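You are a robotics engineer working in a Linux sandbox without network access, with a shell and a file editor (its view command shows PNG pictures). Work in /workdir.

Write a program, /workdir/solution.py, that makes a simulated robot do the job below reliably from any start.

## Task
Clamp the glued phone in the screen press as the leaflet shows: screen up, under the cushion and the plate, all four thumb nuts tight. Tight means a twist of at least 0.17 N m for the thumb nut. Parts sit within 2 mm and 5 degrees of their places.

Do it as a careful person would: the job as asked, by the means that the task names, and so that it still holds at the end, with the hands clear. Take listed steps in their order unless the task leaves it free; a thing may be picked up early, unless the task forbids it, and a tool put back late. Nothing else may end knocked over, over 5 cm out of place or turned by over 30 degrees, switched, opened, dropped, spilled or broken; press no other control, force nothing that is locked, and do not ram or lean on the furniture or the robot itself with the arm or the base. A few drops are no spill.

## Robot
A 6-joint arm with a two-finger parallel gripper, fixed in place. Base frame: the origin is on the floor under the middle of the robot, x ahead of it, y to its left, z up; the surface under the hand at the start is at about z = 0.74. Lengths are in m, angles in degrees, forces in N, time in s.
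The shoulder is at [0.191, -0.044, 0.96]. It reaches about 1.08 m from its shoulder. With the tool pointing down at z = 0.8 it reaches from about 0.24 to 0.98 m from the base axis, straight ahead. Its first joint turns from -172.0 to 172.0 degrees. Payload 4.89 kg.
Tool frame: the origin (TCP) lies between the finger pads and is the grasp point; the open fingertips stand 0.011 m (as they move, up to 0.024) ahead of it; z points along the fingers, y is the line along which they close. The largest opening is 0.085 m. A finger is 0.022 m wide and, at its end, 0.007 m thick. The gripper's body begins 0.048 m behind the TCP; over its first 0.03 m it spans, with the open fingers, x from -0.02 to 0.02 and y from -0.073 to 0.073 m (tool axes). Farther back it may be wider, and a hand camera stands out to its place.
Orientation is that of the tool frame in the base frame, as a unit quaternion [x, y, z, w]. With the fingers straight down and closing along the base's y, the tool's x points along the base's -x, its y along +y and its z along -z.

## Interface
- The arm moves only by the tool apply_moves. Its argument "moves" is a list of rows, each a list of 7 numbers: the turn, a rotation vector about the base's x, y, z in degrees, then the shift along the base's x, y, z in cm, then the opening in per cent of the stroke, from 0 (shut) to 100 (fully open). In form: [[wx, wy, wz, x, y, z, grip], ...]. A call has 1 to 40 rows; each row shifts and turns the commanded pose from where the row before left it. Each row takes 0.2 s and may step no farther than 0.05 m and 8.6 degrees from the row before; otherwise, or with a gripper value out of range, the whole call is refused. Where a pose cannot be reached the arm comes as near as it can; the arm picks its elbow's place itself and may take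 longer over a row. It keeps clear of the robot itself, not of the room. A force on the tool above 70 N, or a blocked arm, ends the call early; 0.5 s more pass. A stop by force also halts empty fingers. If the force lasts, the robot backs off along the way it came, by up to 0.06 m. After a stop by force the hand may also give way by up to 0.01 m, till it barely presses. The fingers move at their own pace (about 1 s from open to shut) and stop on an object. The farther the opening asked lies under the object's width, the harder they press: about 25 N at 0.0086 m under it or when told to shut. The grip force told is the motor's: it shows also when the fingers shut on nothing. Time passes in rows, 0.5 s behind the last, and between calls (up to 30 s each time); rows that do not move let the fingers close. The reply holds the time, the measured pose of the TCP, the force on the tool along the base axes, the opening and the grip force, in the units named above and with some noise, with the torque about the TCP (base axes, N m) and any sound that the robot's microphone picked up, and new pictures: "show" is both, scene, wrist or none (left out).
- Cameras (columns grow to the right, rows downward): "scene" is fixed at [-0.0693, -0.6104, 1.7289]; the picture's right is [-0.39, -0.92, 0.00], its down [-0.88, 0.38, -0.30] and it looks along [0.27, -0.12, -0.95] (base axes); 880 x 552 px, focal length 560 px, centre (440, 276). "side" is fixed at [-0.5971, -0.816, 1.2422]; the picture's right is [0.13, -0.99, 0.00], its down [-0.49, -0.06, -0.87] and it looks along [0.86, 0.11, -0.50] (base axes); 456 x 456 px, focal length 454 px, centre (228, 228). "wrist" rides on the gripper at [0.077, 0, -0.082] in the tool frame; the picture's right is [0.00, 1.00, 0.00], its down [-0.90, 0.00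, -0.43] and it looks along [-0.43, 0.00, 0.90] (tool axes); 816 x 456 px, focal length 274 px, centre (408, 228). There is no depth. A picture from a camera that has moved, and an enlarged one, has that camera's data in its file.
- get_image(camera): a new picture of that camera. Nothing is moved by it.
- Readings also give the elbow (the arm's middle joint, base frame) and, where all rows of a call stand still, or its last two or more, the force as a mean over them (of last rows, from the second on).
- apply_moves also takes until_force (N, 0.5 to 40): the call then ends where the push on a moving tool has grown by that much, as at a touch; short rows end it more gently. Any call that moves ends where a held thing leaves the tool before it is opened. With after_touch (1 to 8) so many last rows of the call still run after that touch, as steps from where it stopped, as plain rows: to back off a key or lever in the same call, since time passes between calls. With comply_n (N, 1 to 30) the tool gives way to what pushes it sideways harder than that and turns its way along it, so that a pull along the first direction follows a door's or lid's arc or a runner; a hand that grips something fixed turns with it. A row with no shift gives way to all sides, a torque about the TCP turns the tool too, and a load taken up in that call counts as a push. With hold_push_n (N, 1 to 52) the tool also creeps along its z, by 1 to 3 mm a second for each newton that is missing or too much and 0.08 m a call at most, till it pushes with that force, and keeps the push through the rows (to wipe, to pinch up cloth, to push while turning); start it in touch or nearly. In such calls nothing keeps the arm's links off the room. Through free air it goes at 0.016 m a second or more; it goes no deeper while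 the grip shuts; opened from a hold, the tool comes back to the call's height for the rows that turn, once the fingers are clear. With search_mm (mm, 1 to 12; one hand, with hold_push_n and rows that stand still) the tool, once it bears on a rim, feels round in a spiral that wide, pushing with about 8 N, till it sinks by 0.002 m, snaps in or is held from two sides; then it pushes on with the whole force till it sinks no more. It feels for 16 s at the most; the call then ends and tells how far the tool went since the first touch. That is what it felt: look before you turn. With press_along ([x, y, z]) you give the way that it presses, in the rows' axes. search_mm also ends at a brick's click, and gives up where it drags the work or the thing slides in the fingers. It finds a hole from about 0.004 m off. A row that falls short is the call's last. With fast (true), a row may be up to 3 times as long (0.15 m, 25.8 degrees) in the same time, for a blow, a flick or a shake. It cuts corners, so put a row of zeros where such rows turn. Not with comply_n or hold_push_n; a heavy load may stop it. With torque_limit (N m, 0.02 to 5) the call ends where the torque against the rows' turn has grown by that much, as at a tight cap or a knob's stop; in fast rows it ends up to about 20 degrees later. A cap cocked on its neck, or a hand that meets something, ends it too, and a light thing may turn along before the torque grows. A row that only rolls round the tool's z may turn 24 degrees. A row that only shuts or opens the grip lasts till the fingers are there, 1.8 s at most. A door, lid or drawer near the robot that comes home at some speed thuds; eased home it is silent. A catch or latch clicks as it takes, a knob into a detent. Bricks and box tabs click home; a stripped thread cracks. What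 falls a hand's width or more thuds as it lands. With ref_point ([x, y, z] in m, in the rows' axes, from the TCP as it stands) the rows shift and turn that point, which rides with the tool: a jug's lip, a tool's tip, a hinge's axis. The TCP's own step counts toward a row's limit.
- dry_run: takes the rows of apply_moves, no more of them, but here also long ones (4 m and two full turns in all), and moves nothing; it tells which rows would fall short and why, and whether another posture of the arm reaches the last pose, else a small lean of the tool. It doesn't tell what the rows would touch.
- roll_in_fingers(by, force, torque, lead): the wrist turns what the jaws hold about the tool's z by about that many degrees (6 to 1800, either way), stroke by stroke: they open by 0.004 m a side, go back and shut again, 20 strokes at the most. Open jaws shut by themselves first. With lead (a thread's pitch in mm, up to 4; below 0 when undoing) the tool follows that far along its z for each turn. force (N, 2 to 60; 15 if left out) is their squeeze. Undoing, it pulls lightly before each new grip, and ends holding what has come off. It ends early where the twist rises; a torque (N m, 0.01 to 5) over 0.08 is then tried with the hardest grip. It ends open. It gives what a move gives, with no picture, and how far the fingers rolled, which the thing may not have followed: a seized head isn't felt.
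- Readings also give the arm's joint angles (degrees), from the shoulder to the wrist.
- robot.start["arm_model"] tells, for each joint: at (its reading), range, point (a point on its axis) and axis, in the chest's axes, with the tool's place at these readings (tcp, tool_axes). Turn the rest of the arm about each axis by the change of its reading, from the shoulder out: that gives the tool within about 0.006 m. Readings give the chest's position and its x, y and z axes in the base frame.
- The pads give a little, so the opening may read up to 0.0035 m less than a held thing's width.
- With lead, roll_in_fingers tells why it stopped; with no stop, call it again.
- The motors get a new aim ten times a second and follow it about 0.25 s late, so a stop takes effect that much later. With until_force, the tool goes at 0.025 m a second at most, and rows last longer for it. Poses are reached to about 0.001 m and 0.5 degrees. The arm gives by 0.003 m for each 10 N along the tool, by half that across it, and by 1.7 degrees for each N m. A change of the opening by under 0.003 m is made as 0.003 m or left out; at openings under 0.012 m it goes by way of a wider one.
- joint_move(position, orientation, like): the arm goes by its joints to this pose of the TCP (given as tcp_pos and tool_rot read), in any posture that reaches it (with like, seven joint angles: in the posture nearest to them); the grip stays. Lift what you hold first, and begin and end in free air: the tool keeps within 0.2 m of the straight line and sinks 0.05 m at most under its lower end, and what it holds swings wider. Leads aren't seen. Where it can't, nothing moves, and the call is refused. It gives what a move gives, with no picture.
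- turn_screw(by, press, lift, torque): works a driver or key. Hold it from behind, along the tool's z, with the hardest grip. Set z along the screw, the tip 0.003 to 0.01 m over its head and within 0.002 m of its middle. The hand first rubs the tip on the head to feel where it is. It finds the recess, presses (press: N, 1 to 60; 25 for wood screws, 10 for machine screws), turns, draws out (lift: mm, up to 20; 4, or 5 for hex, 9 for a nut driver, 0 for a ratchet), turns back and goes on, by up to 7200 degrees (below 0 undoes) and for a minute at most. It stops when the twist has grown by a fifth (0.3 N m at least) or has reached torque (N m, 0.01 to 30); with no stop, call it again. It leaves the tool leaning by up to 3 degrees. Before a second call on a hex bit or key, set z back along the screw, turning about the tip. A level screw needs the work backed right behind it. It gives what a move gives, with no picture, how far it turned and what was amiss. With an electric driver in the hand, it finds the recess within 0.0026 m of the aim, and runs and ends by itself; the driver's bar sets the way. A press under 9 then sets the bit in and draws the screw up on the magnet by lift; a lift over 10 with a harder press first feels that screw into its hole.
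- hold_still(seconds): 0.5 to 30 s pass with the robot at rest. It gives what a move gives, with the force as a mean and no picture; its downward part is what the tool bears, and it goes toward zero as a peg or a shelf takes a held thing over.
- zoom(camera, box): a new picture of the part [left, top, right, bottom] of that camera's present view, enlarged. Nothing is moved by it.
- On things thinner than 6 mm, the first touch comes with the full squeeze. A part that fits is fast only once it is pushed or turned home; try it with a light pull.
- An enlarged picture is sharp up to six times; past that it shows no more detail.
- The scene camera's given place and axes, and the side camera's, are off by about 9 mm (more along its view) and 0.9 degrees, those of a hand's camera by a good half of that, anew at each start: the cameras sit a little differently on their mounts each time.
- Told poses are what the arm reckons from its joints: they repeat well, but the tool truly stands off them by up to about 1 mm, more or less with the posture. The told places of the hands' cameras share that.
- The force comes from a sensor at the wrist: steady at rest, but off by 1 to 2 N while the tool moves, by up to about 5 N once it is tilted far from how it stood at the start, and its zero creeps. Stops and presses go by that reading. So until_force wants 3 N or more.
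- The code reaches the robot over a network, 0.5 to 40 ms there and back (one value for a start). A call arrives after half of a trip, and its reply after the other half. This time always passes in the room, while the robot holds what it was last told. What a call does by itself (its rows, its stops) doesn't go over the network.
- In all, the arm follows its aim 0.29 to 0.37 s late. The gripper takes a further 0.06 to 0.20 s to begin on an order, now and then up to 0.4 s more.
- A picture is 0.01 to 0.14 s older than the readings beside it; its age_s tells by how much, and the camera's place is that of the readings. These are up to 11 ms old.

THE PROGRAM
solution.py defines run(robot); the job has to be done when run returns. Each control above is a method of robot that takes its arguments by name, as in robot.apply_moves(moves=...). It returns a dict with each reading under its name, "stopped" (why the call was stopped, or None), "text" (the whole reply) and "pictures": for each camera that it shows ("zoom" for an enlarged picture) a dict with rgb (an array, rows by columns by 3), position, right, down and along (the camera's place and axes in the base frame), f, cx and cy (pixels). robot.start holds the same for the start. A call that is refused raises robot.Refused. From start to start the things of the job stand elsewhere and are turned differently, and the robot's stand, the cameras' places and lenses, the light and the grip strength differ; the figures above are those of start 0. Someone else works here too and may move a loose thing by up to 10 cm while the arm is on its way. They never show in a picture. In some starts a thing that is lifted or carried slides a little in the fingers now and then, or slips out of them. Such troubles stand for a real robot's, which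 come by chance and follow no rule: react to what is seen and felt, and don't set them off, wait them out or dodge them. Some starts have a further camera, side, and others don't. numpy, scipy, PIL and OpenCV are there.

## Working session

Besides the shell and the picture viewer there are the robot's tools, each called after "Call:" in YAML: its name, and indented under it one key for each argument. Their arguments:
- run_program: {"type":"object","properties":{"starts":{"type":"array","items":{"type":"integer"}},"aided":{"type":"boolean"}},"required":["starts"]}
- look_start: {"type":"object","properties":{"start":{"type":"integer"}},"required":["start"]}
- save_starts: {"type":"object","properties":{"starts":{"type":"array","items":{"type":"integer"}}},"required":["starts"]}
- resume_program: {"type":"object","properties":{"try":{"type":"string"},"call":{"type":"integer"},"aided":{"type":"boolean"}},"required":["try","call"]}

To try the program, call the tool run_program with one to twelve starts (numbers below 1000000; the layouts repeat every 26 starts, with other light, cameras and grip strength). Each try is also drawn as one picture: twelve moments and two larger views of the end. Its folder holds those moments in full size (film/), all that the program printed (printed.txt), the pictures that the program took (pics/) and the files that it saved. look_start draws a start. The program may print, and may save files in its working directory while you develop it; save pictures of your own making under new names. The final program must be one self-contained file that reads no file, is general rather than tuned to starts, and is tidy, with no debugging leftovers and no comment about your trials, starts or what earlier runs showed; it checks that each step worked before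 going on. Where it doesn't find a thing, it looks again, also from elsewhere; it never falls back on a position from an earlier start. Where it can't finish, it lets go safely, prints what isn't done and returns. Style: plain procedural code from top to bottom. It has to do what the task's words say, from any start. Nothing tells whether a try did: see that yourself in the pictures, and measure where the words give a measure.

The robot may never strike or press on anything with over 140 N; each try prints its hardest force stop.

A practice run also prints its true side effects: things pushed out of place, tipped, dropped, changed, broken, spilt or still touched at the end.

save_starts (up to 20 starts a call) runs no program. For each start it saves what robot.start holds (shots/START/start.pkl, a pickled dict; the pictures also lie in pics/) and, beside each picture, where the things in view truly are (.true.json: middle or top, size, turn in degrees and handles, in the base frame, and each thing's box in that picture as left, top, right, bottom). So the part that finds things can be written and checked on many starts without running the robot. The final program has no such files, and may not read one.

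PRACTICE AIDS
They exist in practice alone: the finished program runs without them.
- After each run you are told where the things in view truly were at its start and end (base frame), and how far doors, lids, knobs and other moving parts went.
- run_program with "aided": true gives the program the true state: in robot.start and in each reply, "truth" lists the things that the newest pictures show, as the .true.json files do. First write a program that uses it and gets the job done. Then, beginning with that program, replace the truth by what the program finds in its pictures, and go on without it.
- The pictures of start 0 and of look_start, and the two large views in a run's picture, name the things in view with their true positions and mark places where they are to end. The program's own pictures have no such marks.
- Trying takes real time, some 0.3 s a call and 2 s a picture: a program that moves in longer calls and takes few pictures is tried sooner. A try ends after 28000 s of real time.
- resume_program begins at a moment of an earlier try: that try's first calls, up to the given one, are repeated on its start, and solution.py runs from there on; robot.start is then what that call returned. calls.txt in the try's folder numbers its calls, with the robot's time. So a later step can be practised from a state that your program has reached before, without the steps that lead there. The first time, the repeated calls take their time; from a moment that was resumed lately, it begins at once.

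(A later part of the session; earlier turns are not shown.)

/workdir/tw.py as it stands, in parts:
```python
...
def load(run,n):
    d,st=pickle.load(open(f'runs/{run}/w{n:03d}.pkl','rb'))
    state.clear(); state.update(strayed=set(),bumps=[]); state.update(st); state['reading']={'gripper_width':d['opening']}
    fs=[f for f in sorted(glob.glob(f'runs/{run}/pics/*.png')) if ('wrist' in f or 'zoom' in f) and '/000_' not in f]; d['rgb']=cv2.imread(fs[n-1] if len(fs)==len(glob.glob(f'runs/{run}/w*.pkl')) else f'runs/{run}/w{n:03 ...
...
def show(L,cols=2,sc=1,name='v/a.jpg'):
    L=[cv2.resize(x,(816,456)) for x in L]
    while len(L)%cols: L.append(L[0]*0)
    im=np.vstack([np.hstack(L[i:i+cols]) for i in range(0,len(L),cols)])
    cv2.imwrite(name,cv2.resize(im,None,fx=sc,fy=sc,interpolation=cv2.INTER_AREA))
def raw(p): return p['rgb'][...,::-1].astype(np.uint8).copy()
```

```bash
cd /workdir && cat src/p4.py
```

```text
# ------------------------------------------------------------------- handling

def footprint(kind, pose, margin):
    """Points 5 mm apart that cover the part and a margin round it."""
    x, y = np.meshgrid(*[np.arange(-half - margin, half + margin + 0.001, 0.005) for half in SIZE[kind][:2]])
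    return pose[0] + np.stack([x.ravel(), y.ravel()], 1) @ pose[1][:, :2].T


def others_at(points, kind, pose):
    """How much of these points things other than the part itself cover, in square centimetres."""
    half = np.array(SIZE[kind]) * [1, 1, 0.5]
    offsets = (points - pose[0] - half[2] * pose[1][:, 2]) * [1, 1, 0]
    return 0.25 * np.sum(clutter_at(points) * np.any(np.abs(offsets @ pose[1]) > half + 0.007, 1))


def grip_pose(kind, pose, turn, lean=0.0, along=0.0):
    """The tool pose that holds a part, with its x axis turned so far from the part's; for a nut, from the robot's."""
    length = finger_length(GRIP_WIDTH[kind])
    if kind != "nut":
        return compose(pose, (np.array([along, 0, GRIP_HEIGHT[kind] + length]), tool_axes(turn)))
    # Leaning fingers reach past the rim's middle only as far as their low corner clears the bench.
    axes, spare, (cos, sin, _) = tool_axes(turn, lean), rim_height(tilt_of(pose)) - 0.0015, direction(lean)
    past = np.clip((spare - 0.011 * sin) / cos, 0.002, RIM - GRIP_HEIGHT["nut"])
    aside = max(0.0, 0.011 - (spare - past * cos) / max(sin, 0.01))
    return pose[0] + RIM * pose[1][:, 2] + axes @ [aside, 0, past - length], axes


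def opening_for(kind):
    return GRIP_WIDTH[kind] + (0.022 if kind == "plate" else 0.014)


def has_room(kind, pose, tool):
    """Whether the hand can come down to this pose: clear of the press, and not where it has met something."""
    if any(apart(tool[0], bump[0]) < 0.008 and abs(tool[1][:, 1] @ bump[1][:, 1]) > 0.9 for bump in state["bumps"]):
        return False
    return approachable(tool) and \
        (lift_of(kind, pose) > 0.005 or not in_press(hand_points(tool, opening_for(kind))).any())


def grips_for(kind, pose, lean=0):
    """The possible ways to grip a part, each as turn, lean and shift along it."""
    if kind != "nut":
        ways = [(turn, 0.0, along) for turn in (0, 180) for along in (0.0, 0.012, -0.012)[:1 if kind == "plate" else 3]]
    elif on_rim(pose):
        ways = [(bearing(-pose[1][:, 2]), lean, 0.0)]
    else:
        ways = [(turn, lean, 0.0) for turn in range(0, 360, 15)]
    return [way for way in ways if has_room(kind, pose, grip_pose(kind, pose, *way))]


def crowding(kind, pose, tool):
    """How much the press and other things are in the way of the hand at a part."""
    hand = hand_points(tool, opening_for(kind))
    return others_at(hand[hand[:, 2] < tool[0][2] + 0.022], kind, pose) + 2 * in_press(hand).sum()


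def grip_cost(kind, pose, way):
    tool = grip_pose(kind, pose, *way)
    return effort(tool) + crowding(kind, pose, tool) + 60 * abs(way[2])


def pick(kind, pose, ways):
    """Takes hold of a part in the best of these ways and lifts it."""
    way = min(ways, key=lambda option: grip_cost(kind, pose, option))
    rise()
    state["opening"] = opening_for(kind)
    go(above(grip_pose(kind, pose, *way)))
    clear = UP * (SIZE[kind][2] - GRIP_HEIGHT[kind] + 0.012)
    for _ in range(3):
        go(shifted(grip_pose(kind, pose, *way), clear))
        seen, share = measure(wrist_picture(corners(kind, pose)), kind, pose, 0.004)
        if share < 0.5:
            raise Mishap(f"the {kind} is no longer where it was seen")
        moved, pose = apart(seen[0], pose[0]), seen
        if moved < 0.002:
            break
    tool = grip_pose(kind, pose, *way)
    if np.linalg.norm(tool[0] + clear - tool_pose()[0]) > 0.0015:
        go(shifted(tool, clear))
    if feel_towards(tool, 0.002) and tool_pose()[0][2] > tool[0][2] + 0.002:
        state["bumps"].append(tool)
        raise Mishap(f"the fingers met something beside the {kind}")
    set_opening(0.0)
    if abs(state["reading"]["gripper_width"] - GRIP_WIDTH[kind]) > 0.004:
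        raise Mishap(f"the fingers didn't close on the {kind}")
    state["seen"][kind] = [other for other in state["seen"][kind] if apart(other[0], pose[0]) > 0.022]
    position, tilt = compose(invert(tool_pose()), pose)[0], 90 * round(tilt_of(pose) / 90)
    state["held"] = kind, (position * [1, 0, 1], tool_axes(0, way[1]).T @ turned([0, -tilt, 0]))
    rise()


def held_pose():
    return compose(tool_pose(), state["held"][1])


def carrying(pose):
    """The tool pose that puts the held part at a pose."""
    return compose(pose, invert(state["held"][1]))


def check_held(picture):
    """Measures how the part now sits in the fingers."""
    kind, grip = state["held"]
    guess, edges = compose(picture["tool"], grip), EDGES[kind].copy()
    if kind == "cushion":
        edges[:, 1] *= (picture["opening"] - 0.0006) / (2 * SIZE[kind][1])    # it is squashed
    pose, share = fit(picture, edges, guess, NUT_IN_HAND if kind == "nut" else IN_HAND, 0.004)
    if share < 0.6:
        tries = [fit(picture, edges, nudged(guess, np.array([x, 0, z, 0, tip, 0])), 2 * IN_HAND, 0.005)
                 for x in (0, -0.007, 0.007) for z in (0, -0.004) for tip in (0, -0.2, 0.2)]
        pose, share = max(tries + [(pose, share)], key=lambda result: result[1])
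    if share < 0.4:
        raise Mishap(f"the {kind} doesn't sit well in the fingers")
    state["held"] = kind, compose(invert(picture["tool"]), pose)


def let_go():
    kind, state["held"] = state["held"][0], None
    set_opening(GRIP_WIDTH[kind] + (0.02 if kind == "plate" else 0.012))


def put_down():
    """Sets the held part on a free place of the bench, well within reach; a nut as upright as the grip allows."""
    kind, (here, _), heading = state["held"][0], held_pose(), yaw_of(tool_pose())
    rise()
    places = [lying(here + distance * direction(angle), heading + turn) for turn in range(0, 360, 40)
              for distance in np.arange(0, 0.33, 0.04) for angle in range(0, 360, 20 if distance else 360)]
    places.sort(key=lambda place: 10 * apart(place[0], here) + 0.01 * abs(wrap(yaw_of(place) - heading)) +
                0.25 * clutter_at(footprint(kind, place, 0.045 if kind == "nut" else 0.025)).sum())
    for place in (tipped(place, tilt) for tilt in (0, 90, 180) for place in places):
        if approachable(carrying(place)) and crowding(kind, place, carrying(place)) < 1.5 and \
                grips_for(kind, shifted(place, -0.03 * inward(place[0])), TIPPING_LEAN * (tilt_of(place) > 45)):
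            break
    else:
        raise Mishap(f"there is no place to put the {kind} down")
    tool = carrying(place)
    go(above(tool))
    if not feel_towards(shifted(tool, 0.008 * UP), 0.004):
        feel_towards(shifted(tool, -0.004 * UP), 0.001, 3.0)
    let_go()
    state["seen"][kind].insert(0, place)
    rise()


def best_slide(kind, pose, good):
    """The shortest and least cluttered shift that brings a part to a good pose, with some to spare."""
    options, points = [], footprint(kind, pose, 0.01)
    for angle in range(0, 360, 15):
        way = direction(bearing(inward(pose[0])) + angle)
        length = next((length for length in np.arange(0.01, 0.26, 0.02) if good(shifted(pose, length * way))), None)
        if length is not None and good(shifted(pose, (length + 0.025) * way)):
            length += 0.025
            met = sum(others_at(points + gone * way, kind, pose) for gone in np.linspace(0, length, 6)[1:])
            options.append((met + 30 * length, length * way))
    if not options:
        raise Mishap(f"the {kind} can't be brought within reach")
    return min(options, key=lambda option: option[0])[1]


def drag_nearer(kind, pose):
    """Slides a flat part to where it can be gripped: the shut fingers bear lightly on its top."""
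    shift = best_slide(kind, pose, lambda place: grips_for(kind, place))
    top = pose[0] + SIZE[kind][2] * UP
    for lean in range(10, 51, 5):
        tools = [(top - axes @ [-0.007, 0, finger_length(0.0)], axes)
                 for axes in (tool_axes(heading, lean) for heading in range(0, 360, 10))]
        tools = [tool for tool in tools if approachable(tool) and approachable(shifted(tool, shift))]
        if tools:
            break
    else:
        raise Mishap(f"the {kind} is out of reach")
    tool = min(tools, key=lambda option: effort(option) + 20 * arm_for(option)[2])
    seen, share = measure(look_from(above(tool), corners(kind, pose)), kind, pose, 0.008)
    if share < 0.5:
        raise Mishap(f"the {kind} is no longer where it was seen")
    tool = shifted(tool, (seen[0] - pose[0]) * [1, 1, 0])
    set_opening(0.0)
    go(shifted(tool, 0.012 * UP))
    if not feel_towards(shifted(tool, -0.006 * UP), 0.001):
        raise Mishap(f"the fingers didn't meet the {kind}")
    send(rows_through(route(shifted(tool_pose(), shift), 0.005)), hold_push_n=6, press_along=[0, 0, -1])
    state["seen"][kind] = [shifted(pose, shift)]
    rise()


def fetch(kind):
    """Finds a part and picks it up from straight above. If need be, it is first brought nearer or into the open.
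    A nut that has fallen over is taken with the fingers leaning far forward and set down with them
    leaning back, which turns it a quarter of the way round."""
    for _ in range(8):
        pose = find(kind)
        fallen = tilt_of(pose) > 45
        ways = grips_for(kind, pose)
        if ways and not fallen:
            return pick(kind, pose, ways)
        if kind != "nut":
            drag_nearer(kind, pose)
            continue
        leans = [TIPPING_LEAN] * int(fallen) + [*range(0, 46, 5)]
        ways = next(filter(None, (grips_for(kind, pose, lean) for lean in leans)), None)
        if not ways:
            break
        pick(kind, pose, ways)
        put_down()
    raise Mishap(f"the {kind} can't be gripped")


# ------------------------------------------------------------------ the press

def press_workable(base):
    """Whether the hand can turn all the way round over each stud."""
    return all(workable(with_roll(compose(base, (np.array([x, y, height]), np.eye(3)))[0], roll))
               for x, y in STUDS for height, roll in ((TRAVEL, -160), (0.07, -80), (0.07, 0), (0.07, 80), (0.07, 160)))


def ready_press():
    """Slides the press, by a stud or by the plate's handle, till all of its studs can be worked on."""
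    for _ in range(5):
        base = state["base"]
        if press_workable(base):
            return
        shift = best_slide("base", base, press_workable)
        if "plate" in state["done"]:
            tools = [grip_pose("plate", shifted(base, SEAT["plate"] * UP), turn) for turn in (0, 180)]
        else:
            stud = max((stud_place(index, 0.038 + finger_length(0.0)) for index in range(4)), key=lambda at: at @ shift)
            tools = [(stud, tool_axes(heading)) for heading in range(0, 360, 30)]
        tools = [tool for tool in tools if approachable(tool) and approachable(shifted(tool, shift))]
        if not tools:
            break
        tool = min(tools, key=effort)
        rise()
        state["opening"] = 0.036
        go(above(tool))
        if feel_towards(tool, 0.003):
            raise Mishap("the fingers met something on the press")
        set_opening(0.0)
        send(rows_through(route(shifted(tool, shift), 0.005)), until_force=35)
        set_opening(0.036)
        note_base(shifted(base, shift))
        look_at_press()
    raise Mishap("the press can't be brought within reach")


def seat_of(kind, turn=0):
    return lying(state["base"][0], yaw_of(state["base"]) + turn, SEAT[kind])


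def lower_onto(seat, entry):
    """Lowers the held part into its seat. Where it catches, the hand pushes lightly, then feels for the way."""
    tool = carrying(seat)
    go(above(tool))
    start = shifted(tool, (entry - height_of(seat) + 0.004) * UP)
    if feel_towards(start, 0.003):
        return False
    feel_towards(shifted(tool, -0.004 * UP), 0.001)
    for options in ({"hold_push_n": 9}, {"hold_push_n": 8, "search_mm": 4}):
        if tool_pose()[0][2] > tool[0][2] + 0.0015:
            send(STILL * 3, **options)
    return tool_pose()[0][2] < tool[0][2] + 0.002


def place(kind):
    """Puts the held part in the press. First a picture from beside the press shows both of them."""
    side = 0.16 if kind == "plate" else 0.12
    for _ in range(3):
        options = [(turn, shifted(above(tool), sign * side * tool[1][:, 1]))
                   for turn, tool in ((turn, carrying(seat_of(kind, turn))) for turn in (0, 180))
                   for sign in (-1, 1) if approachable(tool)]
        options = [option for option in options if workable(option[1])]
        if not options:
            raise Mishap(f"the {kind} can't be brought over the press")
        turn, view = min(options, key=lambda option: effort(option[1]) + apart(option[1][0], tool_pose()[0]))
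        travel(view)
        picture = wrist_picture()
        check_held(picture)
        picture["held"] = kind, compose(picture["tool"], state["held"][1])
        base, share = fit_around(picture, edges_of("base"), state["base"], ON_BENCH, 0.005)
        if share < 0.3:
            raise Mishap("the press has been moved")
        if apart(base[0], state["base"][0]) > 0.0025:
            note_base(base)
        if lower_onto(seat_of(kind, turn), STUD_TOP if kind == "plate" else 0.033):
            return let_go()
    raise Mishap(f"the {kind} doesn't go into the press")


def is_seated(kind):
    """Looks, from both sides if need be, whether the part lies in its place in the press."""
    for other_side in (False, True):
        picture = view_press(other_side)
        base, share = fit_around(picture, PRESS[len(state["done"]) + 1], state["base"], ON_BENCH, 0.006)
        if share > 0.6 and apart(base[0], state["base"][0]) < 0.008:
            note_base(base)
        seat = seat_of(kind)
        pose, share = fit(picture, SEATED[kind], seat, NEAR_SEAT, 0.004)
        if share > 0.5 and apart(pose[0], seat[0]) < 0.002 and abs(pose[0][2] - seat[0][2]) < 0.003 and \
                np.linalg.norm(rotation_between(pose[1], seat[1])) < 3:
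            return True
    return False


def put_in(kind):
    if not (kind in state["strayed"] and is_seated(kind)):
        ready_press()
        fetch(kind)
        place(kind)
        if not is_seated(kind):
            note_stray(kind, seat_of(kind))
            raise Mishap(f"the {kind} doesn't lie right in the press")
    state["done"].append(kind)


# ------------------------------------------------------------------- the nuts

def over_stud(index, height, roll):
    """The tool pose that grips a nut on this stud, with the nut's underside at this height."""
    grip_height = GRIP_HEIGHT["nut"] + finger_length(GRIP_WIDTH["nut"])
    return with_roll(at_height(state["studs"][index], height + grip_height), roll)


def thread_takes():
    """Turns the held nut on the stud's tip under a light push, then tries it with a light pull."""
    here, axis = tool_pose(), held_pose()[0]
    turns = [turned(-UP * angle) for angle in np.arange(8, 2 * ROLL_LIMIT + 1, 8)]
    send(rows_through([compose((axis - turn @ axis, turn), here) for turn in turns]), hold_push_n=4)
    send(STILL)
    here = tool_pose()
    feel_towards(shifted(here, 0.012 * UP), 0.001)
    return tool_pose()[0][2] < here[0][2] + 0.005


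def start_nut(index):
    """Puts the held nut on a stud and turns it till the thread has taken."""
    for _ in range(3):
        hover = with_roll(stud_place(index, TRAVEL), -ROLL_LIMIT)
        travel(shifted(hover, -0.07 * hover[1][:, 0]))
        check_held(wrist_picture(corners("nut", held_pose())))
        guess = lying(stud_place(index), 0.0)
        stud, share = fit_around(wrist_picture([stud_place(index, STUD_TOP)]), STUD, guess, ON_STUD, 0.0025)
        if share < 0.5:
            raise Mishap("the press has been moved")
        state["studs"][index] = stud[0]
        if lower_onto(lying(stud[0], yaw_of(hover), NUT_ON_TIP), STUD_TOP) and thread_takes():
            state["heights"][index] = NUT_ON_TIP - PITCH * 2 * ROLL_LIMIT / 360
            return let_go()
    raise Mishap("the nut doesn't go onto its stud")


def roll_rows(angle, step=23.5, lead=0.0):
    """Rows that only roll the tool about its own axis, and follow a thread down it."""
    count = int(abs(angle) / step) + 1
    axis = tool_pose()[1][:, 2]
    return [np.r_[axis, axis * lead / 360] * angle / count] * count


def run_down(index):
    """Spins the nut down its stud, stroke by stroke, till it is just short of the plate."""
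    while state["heights"][index] > SEAT["nut"] + 0.0005:
        height = state["heights"][index]
        send(roll_rows(-ROLL_LIMIT - joints()[6]))
        go(over_stud(index, height, -ROLL_LIMIT))
        set_opening(GRIP_WIDTH["nut"] - 0.005)
        if not holds("nut"):
            raise Mishap("the nut isn't between the fingers")
        start = joints()[6]
        angle = min(ROLL_LIMIT - start, 360 * (height - SEAT["nut"] - 0.0003) / PITCH)
        stopped = send(roll_rows(angle, lead=PITCH), torque_limit=0.1)
        state["heights"][index] = SEAT["nut"] if stopped else height - PITCH * (joints()[6] - start) / 360
        release_nut(index)


def reach_nut(index, roll):
    """Brings the open fingers round the nut on this stud. Tells whether there is one."""
    for again in (False, True):
        if again:
            look_at_press()
        rise()
        state["opening"] = GRIP_WIDTH["nut"] + 0.014
        go(with_roll(stud_place(index, TRAVEL), roll))
        guess = lying(stud_place(index), 0.0, state["heights"][index])
        nut, share = fit_around(wrist_picture(corners("nut", guess)), EDGES["nut"], guess, ON_STUD, 0.004)
        if share > 0.5:
            state["studs"][index] = nut[0]
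            tool = over_stud(index, state["heights"][index], roll)
            go(shifted(tool, 0.02 * UP))
            if feel_towards(tool, 0.003):
                raise Mishap("the fingers met something beside a nut")
            return True
    return False


def put_nut_on(index):
    if state["heights"][index] is not None and not reach_nut(index, -ROLL_LIMIT):
        state["heights"][index] = None
    if state["heights"][index] is None:
        look_at_press()
        ready_press()
        fetch("nut")
        start_nut(index)
    run_down(index)


def reach_flats(index, roll):
    """Like reach_nut, at about this roll, but with the pads facing flats of the nut's rim, where they hold best."""
    if not reach_nut(index, roll + (state["rolls"][index] - roll + FLAT / 2) % FLAT - FLAT / 2):
        raise Mishap("a nut isn't on its stud")


def release_nut(index):
    state["rolls"][index] = joints()[6]
    set_opening(GRIP_WIDTH["nut"] + 0.01)


def twist(index, torque, angle, step):
    """Turns a nut, by the angle at most, till the twist on it has risen to the torque.
    Gives how far the fingers rolled till then, or infinity if the twist stayed lower."""
    reach_flats(index, np.clip(joints()[6], FLAT / 2 - ROLL_LIMIT, ROLL_LIMIT - FLAT / 2 - angle))
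    unloaded = state["reading"]["torque"][2]
    set_opening(0.0)
    if not holds("nut"):
        raise Mishap("the nut isn't between the fingers")
    start, growth = joints()[6], torque - (state["reading"]["torque"][2] - unloaded)
    stopped = send(roll_rows(angle, step, PITCH), torque_limit=max(growth, 0.05))
    release_nut(index)
    return state["rolls"][index] - start if "torque" in (stopped or "") else np.inf


def snug(index):
    """Turns a nut till it bears on the plate."""
    if all(twist(index, SNUG, 2 * ROLL_LIMIT - FLAT, 12) == np.inf for _ in range(4)):
        raise Mishap("a nut turns without coming to bear")
    state["heights"][index] = SEAT["nut"]


def turn_further(index):
    """Turns a nut on by one flat while the fingertips press the plate down on both sides of it.
    That eases the nut, so it gets tighter than the pads' friction alone could make it."""
    corner = yaw_of(state["base"]) + bearing(np.sign(STUDS[index]))
    roll = arm_for((stud_place(index, TRAVEL), tool_axes(corner + FLAT / 2)))[1]
    reach_flats(index, (roll + 110) % 180 - 110)
    set_opening(GRIP_WIDTH["nut"] + 0.005)
    if not feel_towards(shifted(tool_pose(), -0.008 * UP), 0.001):
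        raise Mishap("the fingertips didn't meet the plate")
    set_opening(0.0)
    send(STILL * 2 + roll_rows(FLAT, 5), hold_push_n=6)
    release_nut(index)


def tighten_nuts():
    """Goes round crosswise, as turning one nut eases the others. The last round measures the twist they hold."""
    for index in range(4):
        attempt(snug, index)
    for index in [*range(4)] * 2:
        attempt(twist, index, TIGHT, 3 * FLAT, 6)
    giving = [*range(4)] * 2
    for _ in range(4):
        for index in giving:
            attempt(turn_further, index)
        turns = [attempt(twist, index, TIGHT, 2.3 * FLAT, 2) for index in range(4)]
        giving = [index for index in range(4) if turns[index] > 8]
        if not giving:
            break
    if max(turns) == np.inf:
        raise Mishap("the twist on a nut stays too low")


# -------------------------------------------------------------------- the job

def make_safe():
    """Puts down what the hand holds, or else opens it a little, and lifts it clear."""
    if state["held"]:
        try:
            put_down()
        except Mishap as trouble:
            print(f"Putting a part down failed: {trouble}.")
    if state["held"]:
        feel_towards(shifted(tool_pose(), -height_of(held_pose()) * UP), 0.002)
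        let_go()
    set_opening(min(STROKE, state["reading"]["gripper_width"] + 0.01))
    rise()


def attempt(step, *arguments):
    """Does a step, and after a mishap does it anew from a fresh look at the press."""
    for tries in range(10):
        try:
            if tries % 3 == 2:
                state["seen"] = {kind: [] for kind in SIZE}
            if tries:
                make_safe()
                if step is not calibrate:
                    look_at_press()
            return step(*arguments)
        except (Mishap, state["robot"].Refused) as trouble:
            print(f"Mishap: {trouble}.")
    raise Mishap("it failed ten times")


def begin(robot):
    start = robot.start
    chest = np.array(start["chest position"]), Rotation.from_matrix(np.array(start["chest axes"]).T).as_matrix()
    state.clear()
    state.update(robot=robot, reading=start, chest=chest, hub=chest[0] + chest[1] @ start["arm_model"]["point"][0],
                 bench=0.74, opening=STROKE, held=None, base=None, done=[], seen={}, boards=[],
                 strayed=set(), bumps=[],
                 studs=[None] * 4, heights=[None] * 4, rolls=[0.0] * 4,
                 clutter=np.ones((281, 281), np.float32), mount_error=np.zeros(6), scene_error=np.zeros(3))
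    wrist = picture_from(start["pictures"]["wrist"])
    state["lens"] = {key: wrist[key] for key in ("size", "f", "centre")}
    state["mount"] = compose(invert(tool_pose()), wrist["pose"])


def survey():
    scene = scene_picture()
    state["middle"] = scene_middle(scene)
    survey_bench(scene)
    scan_scene(scene, SIZE)
    swing_to(bearing(state["middle"] - state["hub"]) - 18)


def run(robot):
    begin(robot)
    left = ["phone", "cushion", "plate", "nuts put on", "nuts tightened"]
    try:
        survey()
        attempt(calibrate)
        for kind in ("phone", "cushion", "plate"):
            attempt(put_in, kind)
            left.pop(0)
        for index in range(4):
            attempt(put_nut_on, index)
        left.pop(0)
        tighten_nuts()
        left.pop(0)
    except (Mishap, robot.Refused) as trouble:
        print(f"Giving up: {trouble}.")
    try:
        make_safe()
        travel(drawn_in(at_height(tool_pose()[0], 0.2), 0.0))
    except (Mishap, robot.Refused) as trouble:
        print(f"The hand couldn't be lifted away: {trouble}.")
    print("Not done: " + ", ".join(left) + "." if left else "The phone is clamped and all four nuts are tight.")
```

```bash
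cd /workdir && cat stress.py src/dev.py ed.py tw.py mk.sh mkres.py; ls runs | grep ^021
```

```text
# ---- forced drops
_lo = lower_onto; _drops = {}
def lower_onto(seat, entry):
    kind = state["held"][0]; _drops[kind] = _drops.get(kind, 0) + 1
    if _drops[kind] <= (3 if kind == "nut" else 1):
        rng = np.random.default_rng(int(abs(state["base"][0][0]) * 1e5) + _drops[kind] + len(kind))
        tool = above(carrying(seat))
        for _ in range(50):
            off = state["base"][1] @ (rng.uniform(-1, 1, 3) * ([0.11, 0.08, 0] if kind == "nut" else [0.02, 0.12, 0]))
            t = (at_height(state["base"][0] + off, TRAVEL), turned(UP * rng.uniform(-15, 15)) @ tool[1])
            if workable(t): break
        go(t); log('DROP', kind, np.round(off @ state["base"][1], 3))
        state["held"] = None; set_opening(GRIP_WIDTH[kind] + 0.012); send(STILL * 2)
        note_stray(kind, lying(tool_pose()[0], yaw_of(tool_pose())))
        raise Mishap(f"forced drop of the {kind}")
    return _lo(seat, entry)
class Done(BaseException): pass
def run_down(index): raise Done
_run2 = run
def run(robot):
    try: _run2(robot)
    except Done: print("nut started", state['reading']['time_s'])


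# ---- dev instrumentation
import functools, pickle, time as _time
_log = open('log.txt', 'w'); _depth = [0]; _n = [0]
def log(*a): print(f"{state.get('reading', {}).get('time_s', 0):7.1f}", '  ' * _depth[0], *a, file=_log, flush=True)
def _f(x):
    if isinstance(x, tuple) and len(x) == 2 and isinstance(x[1], np.ndarray) and x[1].shape == (3, 3):
        t = min(tilt_of(x), 180 - tilt_of(x))
        return f"({x[0][0]:.4f},{x[0][1]:.4f},{x[0][2]:.4f} y{yaw_of(x):.1f} t{t:.1f})"
    if isinstance(x, (tuple, list)): return '[' + ' '.join(map(_f, x[:6])) + ']'
    if isinstance(x, dict): return 'pic' + str(x.get('n', ''))
    if isinstance(x, np.ndarray): return str(np.round(x, 4).tolist()) if x.size < 10 else f'<{len(x)}>'
    if isinstance(x, (float, np.floating)): return f'{x:.4g}'
    return getattr(x, '__name__', str(x))
def _trace(name, enter=True):
    fn = globals()[name]
    @functools.wraps(fn)
    def w(*a, **k):
        if enter: log(name, *map(_f, a))
        _depth[0] += 1
        try: r = fn(*a, **k)
        except Exception as e:
            log('!!', name, repr(e)[:200]); raise
        finally: _depth[0] -= 1
        if not enter: log(name, *map(_f, a), '->', _f(r))
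        elif r is not None: log('<-', _f(r))
        return r
    globals()[name] = w
_fit, _send, _go, _wp, _sm, _ch = fit, send, go, wrist_picture, solve_mount, check_held
def wrist_picture(points=None):
    p = _wp(points); _n[0] += 1; p['n'] = _n[0]
    cv2.imwrite(f'w{_n[0]:03d}.jpg', p['rgb'][..., ::-1].astype(np.uint8), [cv2.IMWRITE_JPEG_QUALITY, 97])
    pickle.dump(({k: v for k, v in p.items() if k != 'rgb'}, {k: v for k, v in state.items() if k not in ('robot', 'reading', 'clutter')}), open(f'w{_n[0]:03d}.pkl', 'wb'))
    return p
def fit(picture, edges, guess, slack, reach):
    pose, share = _fit(picture, edges, guess, slack, reach)
    d = compose(invert(guess), pose)
    log(f"fit w{picture.get('n')} e{len(edges)} s{slack[2]:g} share {share:.2f} d", np.round(d[0] * 1e3, 1), np.round(Rotation.from_matrix(d[1]).as_rotvec(degrees=True), 1), _f(pose))
    return pose, share
def send(rows, **o):
    r = _send(rows, **o); q = state['reading']
    if o or r: log('send', len(rows), o, _f(tool_pose()), 'F', q['contact_force'], 'w', q['gripper_width'], (r or '')[:70])
    return r
def go(end):
    t = state['reading']['time_s']; c = state.get('calls', 0); _go(end); h = tool_pose()
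    log('go', _f(end), 'miss', np.round((h[0] - end[0]) * 1e3, 1), round(float(np.linalg.norm(rotation_between(h[1], end[1]))), 2), f"{state['reading']['time_s'] - t:.1f}s j7 {joints()[6]:.0f} cl {clearance(end):.3f}")
def solve_mount(v):
    _sm(v); log('mount', np.round(state['mount_error'] * 1e3, 2), 'bench', round(state['bench'], 5), _f(state['base']))
def check_held(p):
    _ch(p); log('held', _f(state['held'][1]), 'w', state['reading']['gripper_width'])
for _name in 'survey calibrate swing_to find pick put_down drag_nearer ready_press place is_seated put_in start_nut run_down reach_nut put_nut_on twist snug turn_further make_safe look_at_press lower_onto thread_takes'.split(): _trace(_name)
for _name in 'sightings best_slide spot measure_nut'.split(): _trace(_name, False)
_run = run
def run(robot):
    t = _time.time(); _run(robot); print(f"sim {state['reading']['time_s']:.0f}s real {_time.time() - t:.0f}s pics {_n[0]}")
def sub(f,a,b,n=1):
    s=open(f).read(); assert s.count(a)>=1,(f,a)
    if n==1: assert s.count(a)==1,(f,a,s.count(a))
    open(f,'w').write(s.replace(a,b))
def swap(f,name,new):
    import re
    s=open(f).read(); m=re.search(r'^def '+name+r'\(.*?(?=^\S|\Z)',s,re.S|re.M) if False else None
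    i=s.index('def '+name+'('); assert i==0 or s[i-1]=='\n'
    j=s.find('\n\n\n',i); j=len(s.rstrip('\n')) if j<0 else j
    open(f,'w').write(s[:i]+new.strip('\n')+s[j:])
P1,P2,P3,P4=[f'src/p{i}.py' for i in (1,2,3,4)]
import pickle,json,sys,time,glob
exec(''.join(open(f'src/p{i}.py').read() for i in (1,2,3,4)))
def load(run,n):
    d,st=pickle.load(open(f'runs/{run}/w{n:03d}.pkl','rb'))
    state.clear(); state.update(strayed=set(),bumps=[]); state.update(st); state['reading']={'gripper_width':d['opening']}
    fs=[f for f in sorted(glob.glob(f'runs/{run}/pics/*.png')) if ('wrist' in f or 'zoom' in f) and '/000_' not in f]; d['rgb']=cv2.imread(fs[n-1] if len(fs)==len(glob.glob(f'runs/{run}/w*.pkl')) else f'runs/{run}/w{n:03d}.jpg')[...,::-1].astype(np.float32); d.pop('layers',None); return d
def overlay(pic,edges,pose,reach=.001,im=None):
    if im is None: im=pic['rgb'][...,::-1].astype(np.uint8).copy()
    sm,px,ac,fo,_=mark_edges(pic,edges,pose,reach)
    ex=project(pic,pose[0]+sm@pose[1].T)[0]
    for e,p,f in zip(ex,px,fo):
        cv2.circle(im,tuple(((e-.5)*16).astype(int)),20,(0,255,0) if f else (0,0,255),-1,cv2.LINE_AA,4)
    return im
def show(L,cols=2,sc=1,name='v/a.jpg'):
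    L=[cv2.resize(x,(816,456)) for x in L]
    while len(L)%cols: L.append(L[0]*0)
    im=np.vstack([np.hstack(L[i:i+cols]) for i in range(0,len(L),cols)])
    cv2.imwrite(name,cv2.resize(im,None,fx=sc,fy=sc,interpolation=cv2.INTER_AREA))
def raw(p): return p['rgb'][...,::-1].astype(np.uint8).copy()
#!/bin/sh
cd /workdir
cat src/p1.py src/p2.py src/p3.py src/p4.py > solution.py
[ "$1" = dev ] && cat src/dev.py >> solution.py
[ -n "$2" ] && cat "$2" >> solution.py
python3 -m py_compile solution.py && wc -l solution.py
# usage: mkres.py RUN WN body.py  -> builds solution.py that restores the state of picture WN and runs body(robot)
import sys,pickle,base64,subprocess
run,n,body=sys.argv[1],int(sys.argv[2]),sys.argv[3]
d,st=pickle.load(open(f'runs/{run}/w{n:03d}.pkl','rb'))
b=base64.b64encode(pickle.dumps(st)).decode()
open('ov.py','w').write(f'''
import base64
def restore(robot):
    state.clear(); state.update(pickle.loads(base64.b64decode("{b}")))
    state.setdefault("strayed", set()); state.setdefault("bumps", []); state.update(robot=robot, reading=robot.start, clutter=np.zeros((281, 281), np.float32))
    state["opening"] = robot.start["gripper_width"]
'''+open(body).read()+'''
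def run(robot):
    restore(robot); body(robot)
''')
subprocess.run(['./mk.sh','dev','ov.py'])
021_start0
021_start10
021_start11
021_start13
021_start14
021_start16
021_start20
021_start25
021_start3
021_start6
021_start7
021_start9
```

```bash
cd /workdir && grep -v -E "^ *[0-9.]* *(fit|sightings)" runs/021_start16/log.txt | cut -c1-220 | head -120
```

```text
    0.0  survey
    0.0    swing_to -71.2
   14.7  calibrate
   14.7    find base
   18.3      go (0.3982,-0.5772,0.8450 y85.0 t0.0) miss [-0.3 -0.2  1. ] 0.25 3.6s j7 24 cl 0.132
   18.3      spot pic1 base (0.3982,-0.5772,0.7400 y85.0 t0.0) -> (0.4092,-0.5721,0.7306 y85.0 t0.2)
   18.3    <- (0.4092,-0.5721,0.7306 y85.0 t0.2)
   22.3    go (0.4092,-0.5721,0.8800 y109.9 t0.0) miss [0.1 0.2 0.2] 0.35 4.0s j7 0 cl 0.127
   26.9    go (0.3807,-0.6178,0.8400 y-13.7 t0.0) miss [-0.1 -0.4 -0.1] 0.48 4.6s j7 120 cl 0.134
   32.7    go (0.3922,-0.6232,0.8400 y137.1 t0.0) miss [-0.7 -1.1 -0.8] 0.52 4.8s j7 -30 cl 0.140
   37.0    go (0.4092,-0.5721,0.8400 y-130.1 t0.0) miss [-0.4  1.7  0.3] 0.48 3.4s j7 -120 cl 0.137
   37.0    mount [-4.15  0.73 -9.86 -3.92 -5.41  4.73] bench 0.74 (0.4044,-0.5688,0.7400 y84.5 t0.0)
   38.4    go (0.4044,-0.5688,0.8450 y-130.6 t0.0) miss [ 0.4 -0.5  0.3] 0.38 1.4s j7 -120 cl 0.133
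   39.6    go (0.4044,-0.5688,0.8209 y-130.6 t0.0) miss [-0.6  0.3  0.1] 0.31 1.2s j7 -120 cl 0.121
   42.5    send 11 {'until_force': 4.0} (0.4053,-0.5697,0.7885 y-130.9 t0.4) F [0.0, -0.2, 0.3] w 0.0 
   45.2    send 16 {'until_force': 4.0} (0.4046,-0.5685,0.7810 y-131.0 t0.4) F [-0.2, -0.2, 0.8] w 0.0 stopped in row 11: the force on the tool changed by as much as was ask
   46.2    mount [ -4.15   0.83 -10.09  -3.93  -5.41   4.72] bench 0.74025 (0.4044,-0.5688,0.7402 y84.5 t0.0)
   46.2  put_in phone
   46.2    ready_press
   46.2    find phone
   50.1      go (0.7442,-0.5702,0.8452 y-90.0 t0.0) miss [ 0.3 -0.6  0.2] 0.46 2.6s j7 -139 cl 0.092
   50.1      spot pic6 phone (0.7442,-0.5702,0.7400 y90.0 t0.0) -> (0.7501,-0.5633,0.7402 y90.0 t0.0)
   50.1    <- (0.7501,-0.5633,0.7402 y90.0 t0.0)
   50.1    pick phone (0.7501,-0.5633,0.7402 y90.0 t0.0) [[0 0 0] [0 0 0.012] [0 0 -0.012] [180 0 0] [180 0 0.012] [180 0 -0.012]]
   52.4      go (0.7501,-0.5633,0.8452 y-90.0 t0.0) miss [-0.4  0.5  0.1] 0.12 2.3s j7 -138 cl 0.087
   53.8      go (0.7501,-0.5633,0.7818 y-90.0 t0.0) miss [ 0.2 -0.2 -0.3] 0.12 1.4s j7 -138 cl 0.055
   56.7      send 11 {'until_force': 4.0} (0.7502,-0.5634,0.7606 y-90.0 t0.1) F [0.2, 0.2, 0.8] w 0.0731 
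   60.5    place phone
   63.1      go (0.5238,-0.5805,0.8452 y-95.5 t0.0) miss [ 0.  -0.1  0.3] 0.26 2.6s j7 -146 cl 0.145
   63.1      held (-0.0003,-0.0004,0.0211 y0.0 t0.1) w 0.0588
   65.3      go (0.3742,-0.5719,0.8452 y-85.5 t0.1) miss [ 0.3  0.1 -0. ] 0.08 2.2s j7 -167 cl 0.119
   65.3      DROP phone [-0.006  0.03   0.   ]
   67.7      !! place Mishap('forced drop of the phone')
   67.7    !! put_in Mishap('forced drop of the phone')
   67.7  make_safe
   68.7  look_at_press
   70.1    go (0.4044,-0.5688,0.8452 y-95.5 t0.0) miss [ 0.2 -0.6 -0.1] 0.28 1.4s j7 -155 cl 0.133
   70.1  put_in phone
   70.1    is_seated phone
   71.8      go (0.4042,-0.5691,0.8452 y-95.4 t0.0) miss [-0.7  0.2 -0. ] 0.28 1.7s j7 -155 cl 0.133
   77.5      go (0.4041,-0.5689,0.8452 y84.7 t0.0) miss [-0.9  0.   0.1] 0.25 5.7s j7 24 cl 0.133
   77.5    <- False
   77.5    ready_press
   77.5    find phone
   79.5      go (0.3746,-0.5718,0.8452 y94.5 t0.0) miss [ 0.1  0.  -0.1] 0.41 2.0s j7 13 cl 0.119
   79.5      spot pic12 phone (0.3746,-0.5718,0.7402 y-85.5 t0.0) -> (0.3801,-0.5725,0.7725 y95.0 t14.1)
   79.5    <- (0.3801,-0.5725,0.7725 y95.0 t14.1)
   79.5    pick phone (0.3801,-0.5725,0.7725 y95.0 t14.1) [[0 0 0] [0 0 0.012] [0 0 -0.012] [180 0 0] [180 0 0.012] [180 0 -0.012]]
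   83.8      go (0.3851,-0.5722,0.8452 y95.0 t14.1) miss [ 0.6 -0.1  0.8] 0.43 4.3s j7 18 cl 0.143
   85.0      go (0.3851,-0.5722,0.8134 y95.0 t14.1) miss [-0.4  0.4 -1. ] 0.25 1.2s j7 18 cl 0.111
   87.7      send 10 {'until_force': 4.0} (0.3853,-0.5727,0.7931 y95.0 t13.8) F [0.0, 0.5, 0.9] w 0.0731 
   91.2    place phone
   93.0      go (0.2849,-0.5581,0.8452 y84.7 t0.0) miss [ 1.  -0.2 -0.1] 0.41 1.8s j7 14 cl 0.080
   93.0      held (0.0012,-0.0005,0.0216 y0.1 t0.2) w 0.0591
   93.0      lower_onto (0.4044,-0.5690,0.7571 y84.7 t0.0) 0.033
   94.9        go (0.4049,-0.5702,0.8452 y84.8 t0.2) miss [-0.2 -0.  -0.7] 0.32 1.9s j7 25 cl 0.133
   98.7        send 16 {'until_force': 4.0} (0.4041,-0.5704,0.7988 y84.8 t0.5) F [-0.3, -0.2, -0.9] w 0.0591 
  101.7        send 25 {'until_force': 4.0} (0.4042,-0.5699,0.7894 y84.9 t0.4) F [0.5, 1.1, -0.7] w 0.0591 stopped in row 12: the force on the tool changed by as much as was ask
  103.5        send 6 {'hold_push_n': 9} (0.4044,-0.5698,0.7802 y84.7 t0.4) F [1.8, 3.4, 1.6] w 0.0588 
  109.8        send 6 {'hold_push_n': 8, 'search_mm': 4} (0.4053,-0.5701,0.7777 y86.8 t0.5) F [-0.1, 0.1, -0.1] w 0.0591 stopped in row 6: it sank and bears again, or is held from two sides; 
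  109.8      <- True
  111.0    is_seated phone
  113.4      go (0.4044,-0.5690,0.8452 y84.7 t0.0) miss [ 0.3  0.  -0.1] 0.2 1.2s j7 25 cl 0.133
  113.4    <- True
  113.4  put_in cushion
  113.4    ready_press
  113.4    find cushion
  115.8      go (0.5627,-0.7464,0.8586 y95.0 t0.0) miss [-0.5 -0.5 -0.1] 0.22 2.4s j7 21 cl 0.158
  115.8      spot pic16 cushion (0.5882,-0.7772,0.7400 y125.0 t0.0) -> (0.5907,-0.7683,0.7402 y125.2 t0.0)
  115.8    <- (0.5907,-0.7683,0.7402 y125.2 t0.0)
  115.8    drag_nearer cushion (0.5907,-0.7683,0.7402 y125.2 t0.0)
  115.8      best_slide cushion (0.5907,-0.7683,0.7402 y125.2 t0.0) <lambda> -> [-0.0358, 0.0417, 0.0]
  121.4      go (0.5928,-0.7700,0.8452 y-40.0 t10.0) miss [ 0.4  0.7 -0.3] 0.34 5.6s j7 155 cl 0.157
  124.9      go (0.5926,-0.7696,0.7862 y-40.0 t10.0) miss [-0.8 -0.1 -0.2] 0.17 1.4s j7 156 cl 0.098
  128.4      send 18 {'until_force': 4.0} (0.5922,-0.7702,0.7745 y-40.1 t10.0) F [0.0, -0.4, 0.9] w 0.0 stopped in row 15: the force on the tool changed by as much as was ask
  131.4      send 12 {'hold_push_n': 6, 'press_along': [0, 0, -1]} (0.5569,-0.7295,0.7744 y-40.2 t10.4) F [2.4, -4.5, 6.5] w 0.0 
  132.7    find cushion
  134.5      go (0.5549,-0.7265,0.8452 y-54.8 t0.0) miss [-0.4 -0.5  0.7] 0.29 1.8s j7 170 cl 0.145
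  134.5      spot pic18 cushion (0.5549,-0.7265,0.7402 y125.2 t0.0) -> (0.5642,-0.7385,0.7402 y125.2 t0.0)
  134.5    <- (0.5642,-0.7385,0.7402 y125.2 t0.0)
  134.5    pick cushion (0.5642,-0.7385,0.7402 y125.2 t0.0) [[0 0 0] [0 0 0.012] [0 0 -0.012] [180 0 0] [180 0 0.012] [180 0 -0.012]]
  136.2      go (0.5642,-0.7385,0.8452 y-54.8 t0.0) miss [ 0.3  0.5 -0.2] 0.51 1.7s j7 171 cl 0.145
  137.7      go (0.5642,-0.7385,0.7810 y-54.8 t0.0) miss [-0.1 -0.3  0.3] 0.31 1.5s j7 171 cl 0.081
  140.5      send 11 {'until_force': 4.0} (0.5646,-0.7380,0.7608 y-54.5 t0.3) F [-0.1, 0.2, 0.3] w 0.0725 
  144.3    place cushion
  149.0      go (0.5249,-0.5790,0.8452 y85.4 t0.0) miss [-0.4 -0.7 -0.2] 0.51 4.7s j7 33 cl 0.145
  149.0      held (0.0004,-0.0006,0.0209 y0.2 t0.4) w 0.0568
  150.7      go (0.4468,-0.5777,0.8452 y94.5 t0.4) miss [ 0.2 -0.1  0.5] 0.31 1.7s j7 18 cl 0.144
  150.7      DROP cushion [-0.005 -0.042  0.   ]
  153.3      !! place Mishap('forced drop of the cushion')
  153.3    !! put_in Mishap('forced drop of the cushion')
  153.3  make_safe
  154.5  look_at_press
  155.9    go (0.4053,-0.5691,0.8452 y85.4 t0.0) miss [-0.3  0.6 -0.4] 0.52 1.4s j7 24 cl 0.133
  155.9  put_in cushion
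  155.9    is_seated cushion
  157.6      go (0.4051,-0.5692,0.8452 y85.3 t0.0) miss [ 0.2 -0.7  0.7] 0.61 1.7s j7 25 cl 0.133
  157.6    <- True
  157.6  put_in plate
  157.6    ready_press
  157.6    find plate
  160.4      go (0.6452,-0.3692,0.8452 y60.0 t0.0) miss [ 0.4  0.8 -0.3] 0.34 2.8s j7 76 cl 0.145
  160.4      spot pic23 plate (0.6452,-0.3692,0.7400 y60.0 t0.0) -> (0.6489,-0.3640,0.7403 y61.3 t0.0)
  160.4    <- (0.6489,-0.3640,0.7403 y61.3 t0.0)
  160.4    pick plate (0.6489,-0.3640,0.7403 y61.3 t0.0) [[0 0 0] [180 0 0]]
  162.4      go (0.6489,-0.3640,0.8452 y61.3 t0.0) miss [-0.2 -0.3  0.2] 0.37 2.0s j7 76 cl 0.145
  163.6      go (0.6489,-0.3640,0.8084 y61.3 t0.0) miss [-0.1  0.7 -0.5] 0.26 1.2s j7 76 cl 0.108
  167.7      send 17 {'until_force': 4.0} (0.6490,-0.3634,0.7759 y61.3 t0.3) F [0.1, 0.2, 0.3] w 0.0403 
  170.9    place plate
  173.5      go (0.5645,-0.5822,0.8452 y85.3 t0.0) miss [ 0.   0.2 -0.1] 0.48 2.6s j7 36 cl 0.145
  173.5      held (0.0008,-0.0007,0.0355 y0.2 t0.4) w 0.0179
  176.8      go (0.3023,-0.5489,0.8452 y80.5 t0.4) miss [0.4 0.3 0.2] 0.28 3.3s j7 20 cl 0.085
  176.8      DROP plate [0.012 0.104 0.   ]
  179.4      !! place Mishap('forced drop of the plate')
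  179.4    !! put_in Mishap('forced drop of the plate')
  179.4  make_safe
  180.6  look_at_press
  182.2    go (0.4050,-0.5692,0.8452 y85.3 t0.0) miss [ 0.4  0.1 -0.2] 0.33 1.6s j7 24 cl 0.133
  182.2  put_in plate
  182.2    is_seated plate
```

```bash
cd /workdir && sed -n '/DROP cushion/,/put_in plate/p' runs/021_start16/log.txt | cut -c1-220 | head -50; python3 -c "
exec(open('tw.py').read())
show([raw(load('021_start16',n)) for n in (21,22)]+[raw(load('021_start25',n)) for n in (21,22)])
"; sed -n '/DROP cushion/,/put_in plate/p' runs/021_start25/log.txt | cut -c1-220 | head -50
```

```text
  150.7      DROP cushion [-0.005 -0.042  0.   ]
  153.3      !! place Mishap('forced drop of the cushion')
  153.3    !! put_in Mishap('forced drop of the cushion')
  153.3  make_safe
  154.5  look_at_press
  155.9    go (0.4053,-0.5691,0.8452 y85.4 t0.0) miss [-0.3  0.6 -0.4] 0.52 1.4s j7 24 cl 0.133
  155.9    fit w21 e190 s1e-05 share 0.63 d [-0.1  0.2  0. ] [ 0.   0.  -0.1] (0.4051,-0.5692,0.7403 y85.3 t0.0)
  155.9    fit w21 e190 s1e-05 share 0.36 d [0.2 0.2 0. ] [-0.  -0.  -0.1] (0.4058,-0.5600,0.7403 y85.3 t0.0)
  155.9    fit w21 e190 s1e-05 share 0.63 d [8.9 0.2 0. ] [ 0.   0.  -0.1] (0.4051,-0.5692,0.7403 y85.3 t0.0)
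  155.9    fit w21 e190 s1e-05 share 0.08 d [-0.1 -3.4  0. ] [ 0.   0.  -0.1] (0.3997,-0.5688,0.7403 y85.3 t0.0)
  155.9    fit w21 e190 s1e-05 share 0.15 d [-0.1 -0.8  0. ] [ 0.   0.  -0.1] (0.4150,-0.5700,0.7403 y85.3 t0.0)
  155.9    fit w21 e190 s1e-05 share 0.36 d [ 2.8 -6.2  0. ] [-0.  -0.  -0.1] (0.4058,-0.5600,0.7403 y85.3 t0.0)
  155.9    fit w21 e190 s1e-05 share 0.14 d [6.2 1.2 0. ] [ 0.   0.  -0.1] (0.4104,-0.5696,0.7403 y85.3 t0.0)
  155.9    fit w21 e190 s1e-05 share 0.63 d [ 6.3 -6.2  0. ] [ 0.   0.  -0.1] (0.4051,-0.5692,0.7403 y85.3 t0.0)
  155.9    fit w21 e190 s1e-05 share 0.08 d [ 2.6 -0.8 -0. ] [-0.  -0.   1.7] (0.4131,-0.5607,0.7402 y87.1 t0.0)
  155.9  put_in cushion
  155.9    is_seated cushion
  157.6      go (0.4051,-0.5692,0.8452 y85.3 t0.0) miss [ 0.2 -0.7  0.7] 0.61 1.7s j7 25 cl 0.133
  157.6      fit w22 e190 s1e-05 share 0.64 d [-0.1  0.1  0. ] [-0.  0.  0.] (0.4050,-0.5692,0.7403 y85.3 t0.0)
  157.6      fit w22 e190 s1e-05 share 0.30 d [0.6 0.1 0. ] [ 0. -0.  0.] (0.4058,-0.5597,0.7403 y85.3 t0.0)
  157.6      fit w22 e190 s1e-05 share 0.64 d [8.9 0.1 0. ] [-0.  0.  0.] (0.4050,-0.5692,0.7403 y85.3 t0.0)
  157.6      fit w22 e190 s1e-05 share 0.13 d [-0.1  0.2  0. ] [-0.  0.  0.] (0.3959,-0.5685,0.7403 y85.3 t0.0)
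  157.6      fit w22 e190 s1e-05 share 0.15 d [-0.1 -0.2  0. ] [ 0.  0. -0.] (0.4143,-0.5700,0.7403 y85.3 t0.0)
  157.6      fit w22 e190 s1e-05 share 0.10 d [ 2.4 -0.1 -0. ] [ 0.   0.  -5.1] (0.3996,-0.5600,0.7402 y80.2 t0.0)
  157.6      fit w22 e190 s1e-05 share 0.08 d [6.3 1.  0. ] [ 0.  0. -0.] (0.4104,-0.5697,0.7403 y85.3 t0.0)
  157.6      fit w22 e190 s1e-05 share 0.64 d [ 6.3 -6.3  0. ] [-0.  0.  0.] (0.4050,-0.5692,0.7403 y85.3 t0.0)
  157.6      fit w22 e190 s1e-05 share 0.07 d [ 2.8 -0.2 -0. ] [-0.  -0.   2.2] (0.4123,-0.5606,0.7402 y87.5 t0.0)
  157.6      fit w22 e126 s0.003 share 0.55 d [ 0.2 -1.2 -1.7] [-0.6 -0.1  0.4] (0.4062,-0.5691,0.7654 y85.7 t0.7)
  157.6    <- True
  157.6  put_in plate
  137.2      DROP cushion [-0.017  0.057  0.   ]
  139.9      !! place Mishap('forced drop of the cushion')
  139.9    !! put_in Mishap('forced drop of the cushion')
  139.9  make_safe
  141.1  look_at_press
  142.8    go (0.6133,0.3922,0.8449 y90.1 t0.0) miss [ 0.3 -0.1  0.5] 0.46 1.7s j7 114 cl 0.145
  142.8    fit w22 e190 s1e-05 share 0.61 d [ 0.1  0.3 -0. ] [ 0.  -0.  -0.1] (0.6130,0.3923,0.7399 y90.1 t0.0)
  142.8    fit w22 e190 s1e-05 share 0.29 d [ 0.4  0.3 -0. ] [ 0.  0. -0.] (0.6130,0.4016,0.7399 y90.1 t0.0)
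  142.8    fit w22 e190 s1e-05 share 0.61 d [ 9.1  0.3 -0. ] [ 0.  -0.  -0.1] (0.6130,0.3923,0.7399 y90.1 t0.0)
  142.8    fit w22 e190 s1e-05 share 0.12 d [ 0.1 -0.2 -0. ] [ 0. -0. -0.] (0.6045,0.3923,0.7399 y90.1 t0.0)
  142.8    fit w22 e190 s1e-05 share 0.17 d [ 0.1 -3.7 -0. ] [-0.  -0.  -0.1] (0.6260,0.3923,0.7399 y90.0 t0.0)
  142.8    fit w22 e190 s1e-05 share 0.29 d [ 3.  -6.1 -0. ] [ 0.  0. -0.] (0.6130,0.4016,0.7399 y90.1 t0.0)
  142.8    fit w22 e190 s1e-05 share 0.14 d [ 6.4 -2.9 -0. ] [ 0.  -0.  -0.1] (0.6226,0.3923,0.7399 y90.0 t0.0)
  142.8    fit w22 e190 s1e-05 share 0.61 d [ 6.4 -6.1 -0. ] [ 0.  -0.  -0.1] (0.6130,0.3923,0.7399 y90.1 t0.0)
  142.8    fit w22 e190 s1e-05 share 0.13 d [ 2.9 -3.2 -0. ] [0. 0. 6.] (0.6229,0.4015,0.7399 y96.1 t0.0)
  142.8  put_in cushion
  142.8    is_seated cushion
  144.6      go (0.6130,0.3923,0.8449 y90.1 t0.0) miss [-0.8  0.2 -0.3] 0.11 1.8s j7 114 cl 0.145
  144.6      fit w23 e190 s1e-05 share 0.62 d [ 0.1 -0.1 -0. ] [ 0. -0. -0.] (0.6131,0.3925,0.7399 y90.1 t0.0)
  144.6      fit w23 e190 s1e-05 share 0.42 d [ 0.5 -0.1 -0. ] [0. 0. 0.] (0.6131,0.4018,0.7399 y90.1 t0.0)
  144.6      fit w23 e190 s1e-05 share 0.62 d [ 9.1 -0.1 -0. ] [ 0. -0. -0.] (0.6131,0.3925,0.7399 y90.1 t0.0)
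  144.6      fit w23 e190 s1e-05 share 0.13 d [ 0.2 -0.6 -0. ] [ 0. -0.  0.] (0.6046,0.3925,0.7399 y90.1 t0.0)
  144.6      fit w23 e190 s1e-05 share 0.20 d [ 0.2 -3.6 -0. ] [ 0. -0. -0.] (0.6256,0.3925,0.7399 y90.0 t0.0)
  144.6      fit w23 e190 s1e-05 share 0.13 d [ 5.1 -3.6 -0. ] [ 0.  -0.  -3.8] (0.6102,0.4038,0.7399 y86.3 t0.0)
  144.6      fit w23 e190 s1e-05 share 0.15 d [ 6.5 -2.3 -0. ] [ 0. -0. -0.] (0.6216,0.3925,0.7399 y90.0 t0.0)
  144.6      fit w23 e190 s1e-05 share 0.62 d [ 6.5 -6.4 -0. ] [ 0. -0. -0.] (0.6131,0.3925,0.7399 y90.1 t0.0)
  144.6      fit w23 e190 s1e-05 share 0.15 d [ 2.4 -3.8 -0. ] [-0.  -0.   6.2] (0.6232,0.4011,0.7399 y96.2 t0.0)
  144.6      fit w23 e126 s0.003 share 0.73 d [-0.3  0.2 -9.3] [-0.  -0.3 -0. ] (0.6129,0.3921,0.7574 y90.0 t0.3)
  150.8      go (0.6131,0.3925,0.8449 y-89.9 t0.0) miss [-0.2  0.5 -0.2] 0.32 6.2s j7 -66 cl 0.145
  150.8      fit w24 e190 s1e-05 share 0.65 d [-0.2 -0.2  0. ] [ 0.  -0.   0.1] (0.6132,0.3923,0.7399 y90.1 t0.0)
  150.8      fit w24 e190 s1e-05 share 0.09 d [-0.8 -0.2 -0. ] [-0.   0.   0.1] (0.6132,0.4007,0.7399 y90.2 t0.0)
  150.8      fit w24 e190 s1e-05 share 0.25 d [ 0.2 -0.2 -0. ] [0.  0.  0.1] (0.6133,0.3836,0.7399 y90.2 t0.0)
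  150.8      fit w24 e190 s1e-05 share 0.15 d [-0.1 -0.7  0. ] [-0.  -0.  -0.2] (0.6048,0.3923,0.7399 y89.8 t0.0)
  150.8      fit w24 e190 s1e-05 share 0.20 d [-0.2 -2.5  0. ] [ 0.  -0.  -0.1] (0.6246,0.3923,0.7399 y90.0 t0.0)
  150.8      fit w24 e190 s1e-05 share 0.15 d [-6.5  1.9  0. ] [-0.  -0.  -0.2] (0.6048,0.3923,0.7399 y89.8 t0.0)
  150.8      fit w24 e190 s1e-05 share 0.08 d [-1.6 -0.9 -0. ] [ 0.  -0.  -3.8] (0.6204,0.3845,0.7399 y86.2 t0.0)
  150.8      fit w24 e190 s1e-05 share 0.06 d [-2.3  2.1  0. ] [ 0.   0.  -0.4] (0.6046,0.3837,0.7399 y89.7 t0.0)
  150.8      fit w24 e190 s1e-05 share 0.65 d [-6.5  6.2  0. ] [ 0.  -0.   0.1] (0.6132,0.3923,0.7399 y90.1 t0.0)
  150.8      fit w24 e126 s0.003 share 0.53 d [-0.7  1.6 -1.3] [-0.2  0.1 -0.2] (0.6117,0.3916,0.7653 y89.9 t0.2)
  150.8    <- True
  150.8  put_in plate
```

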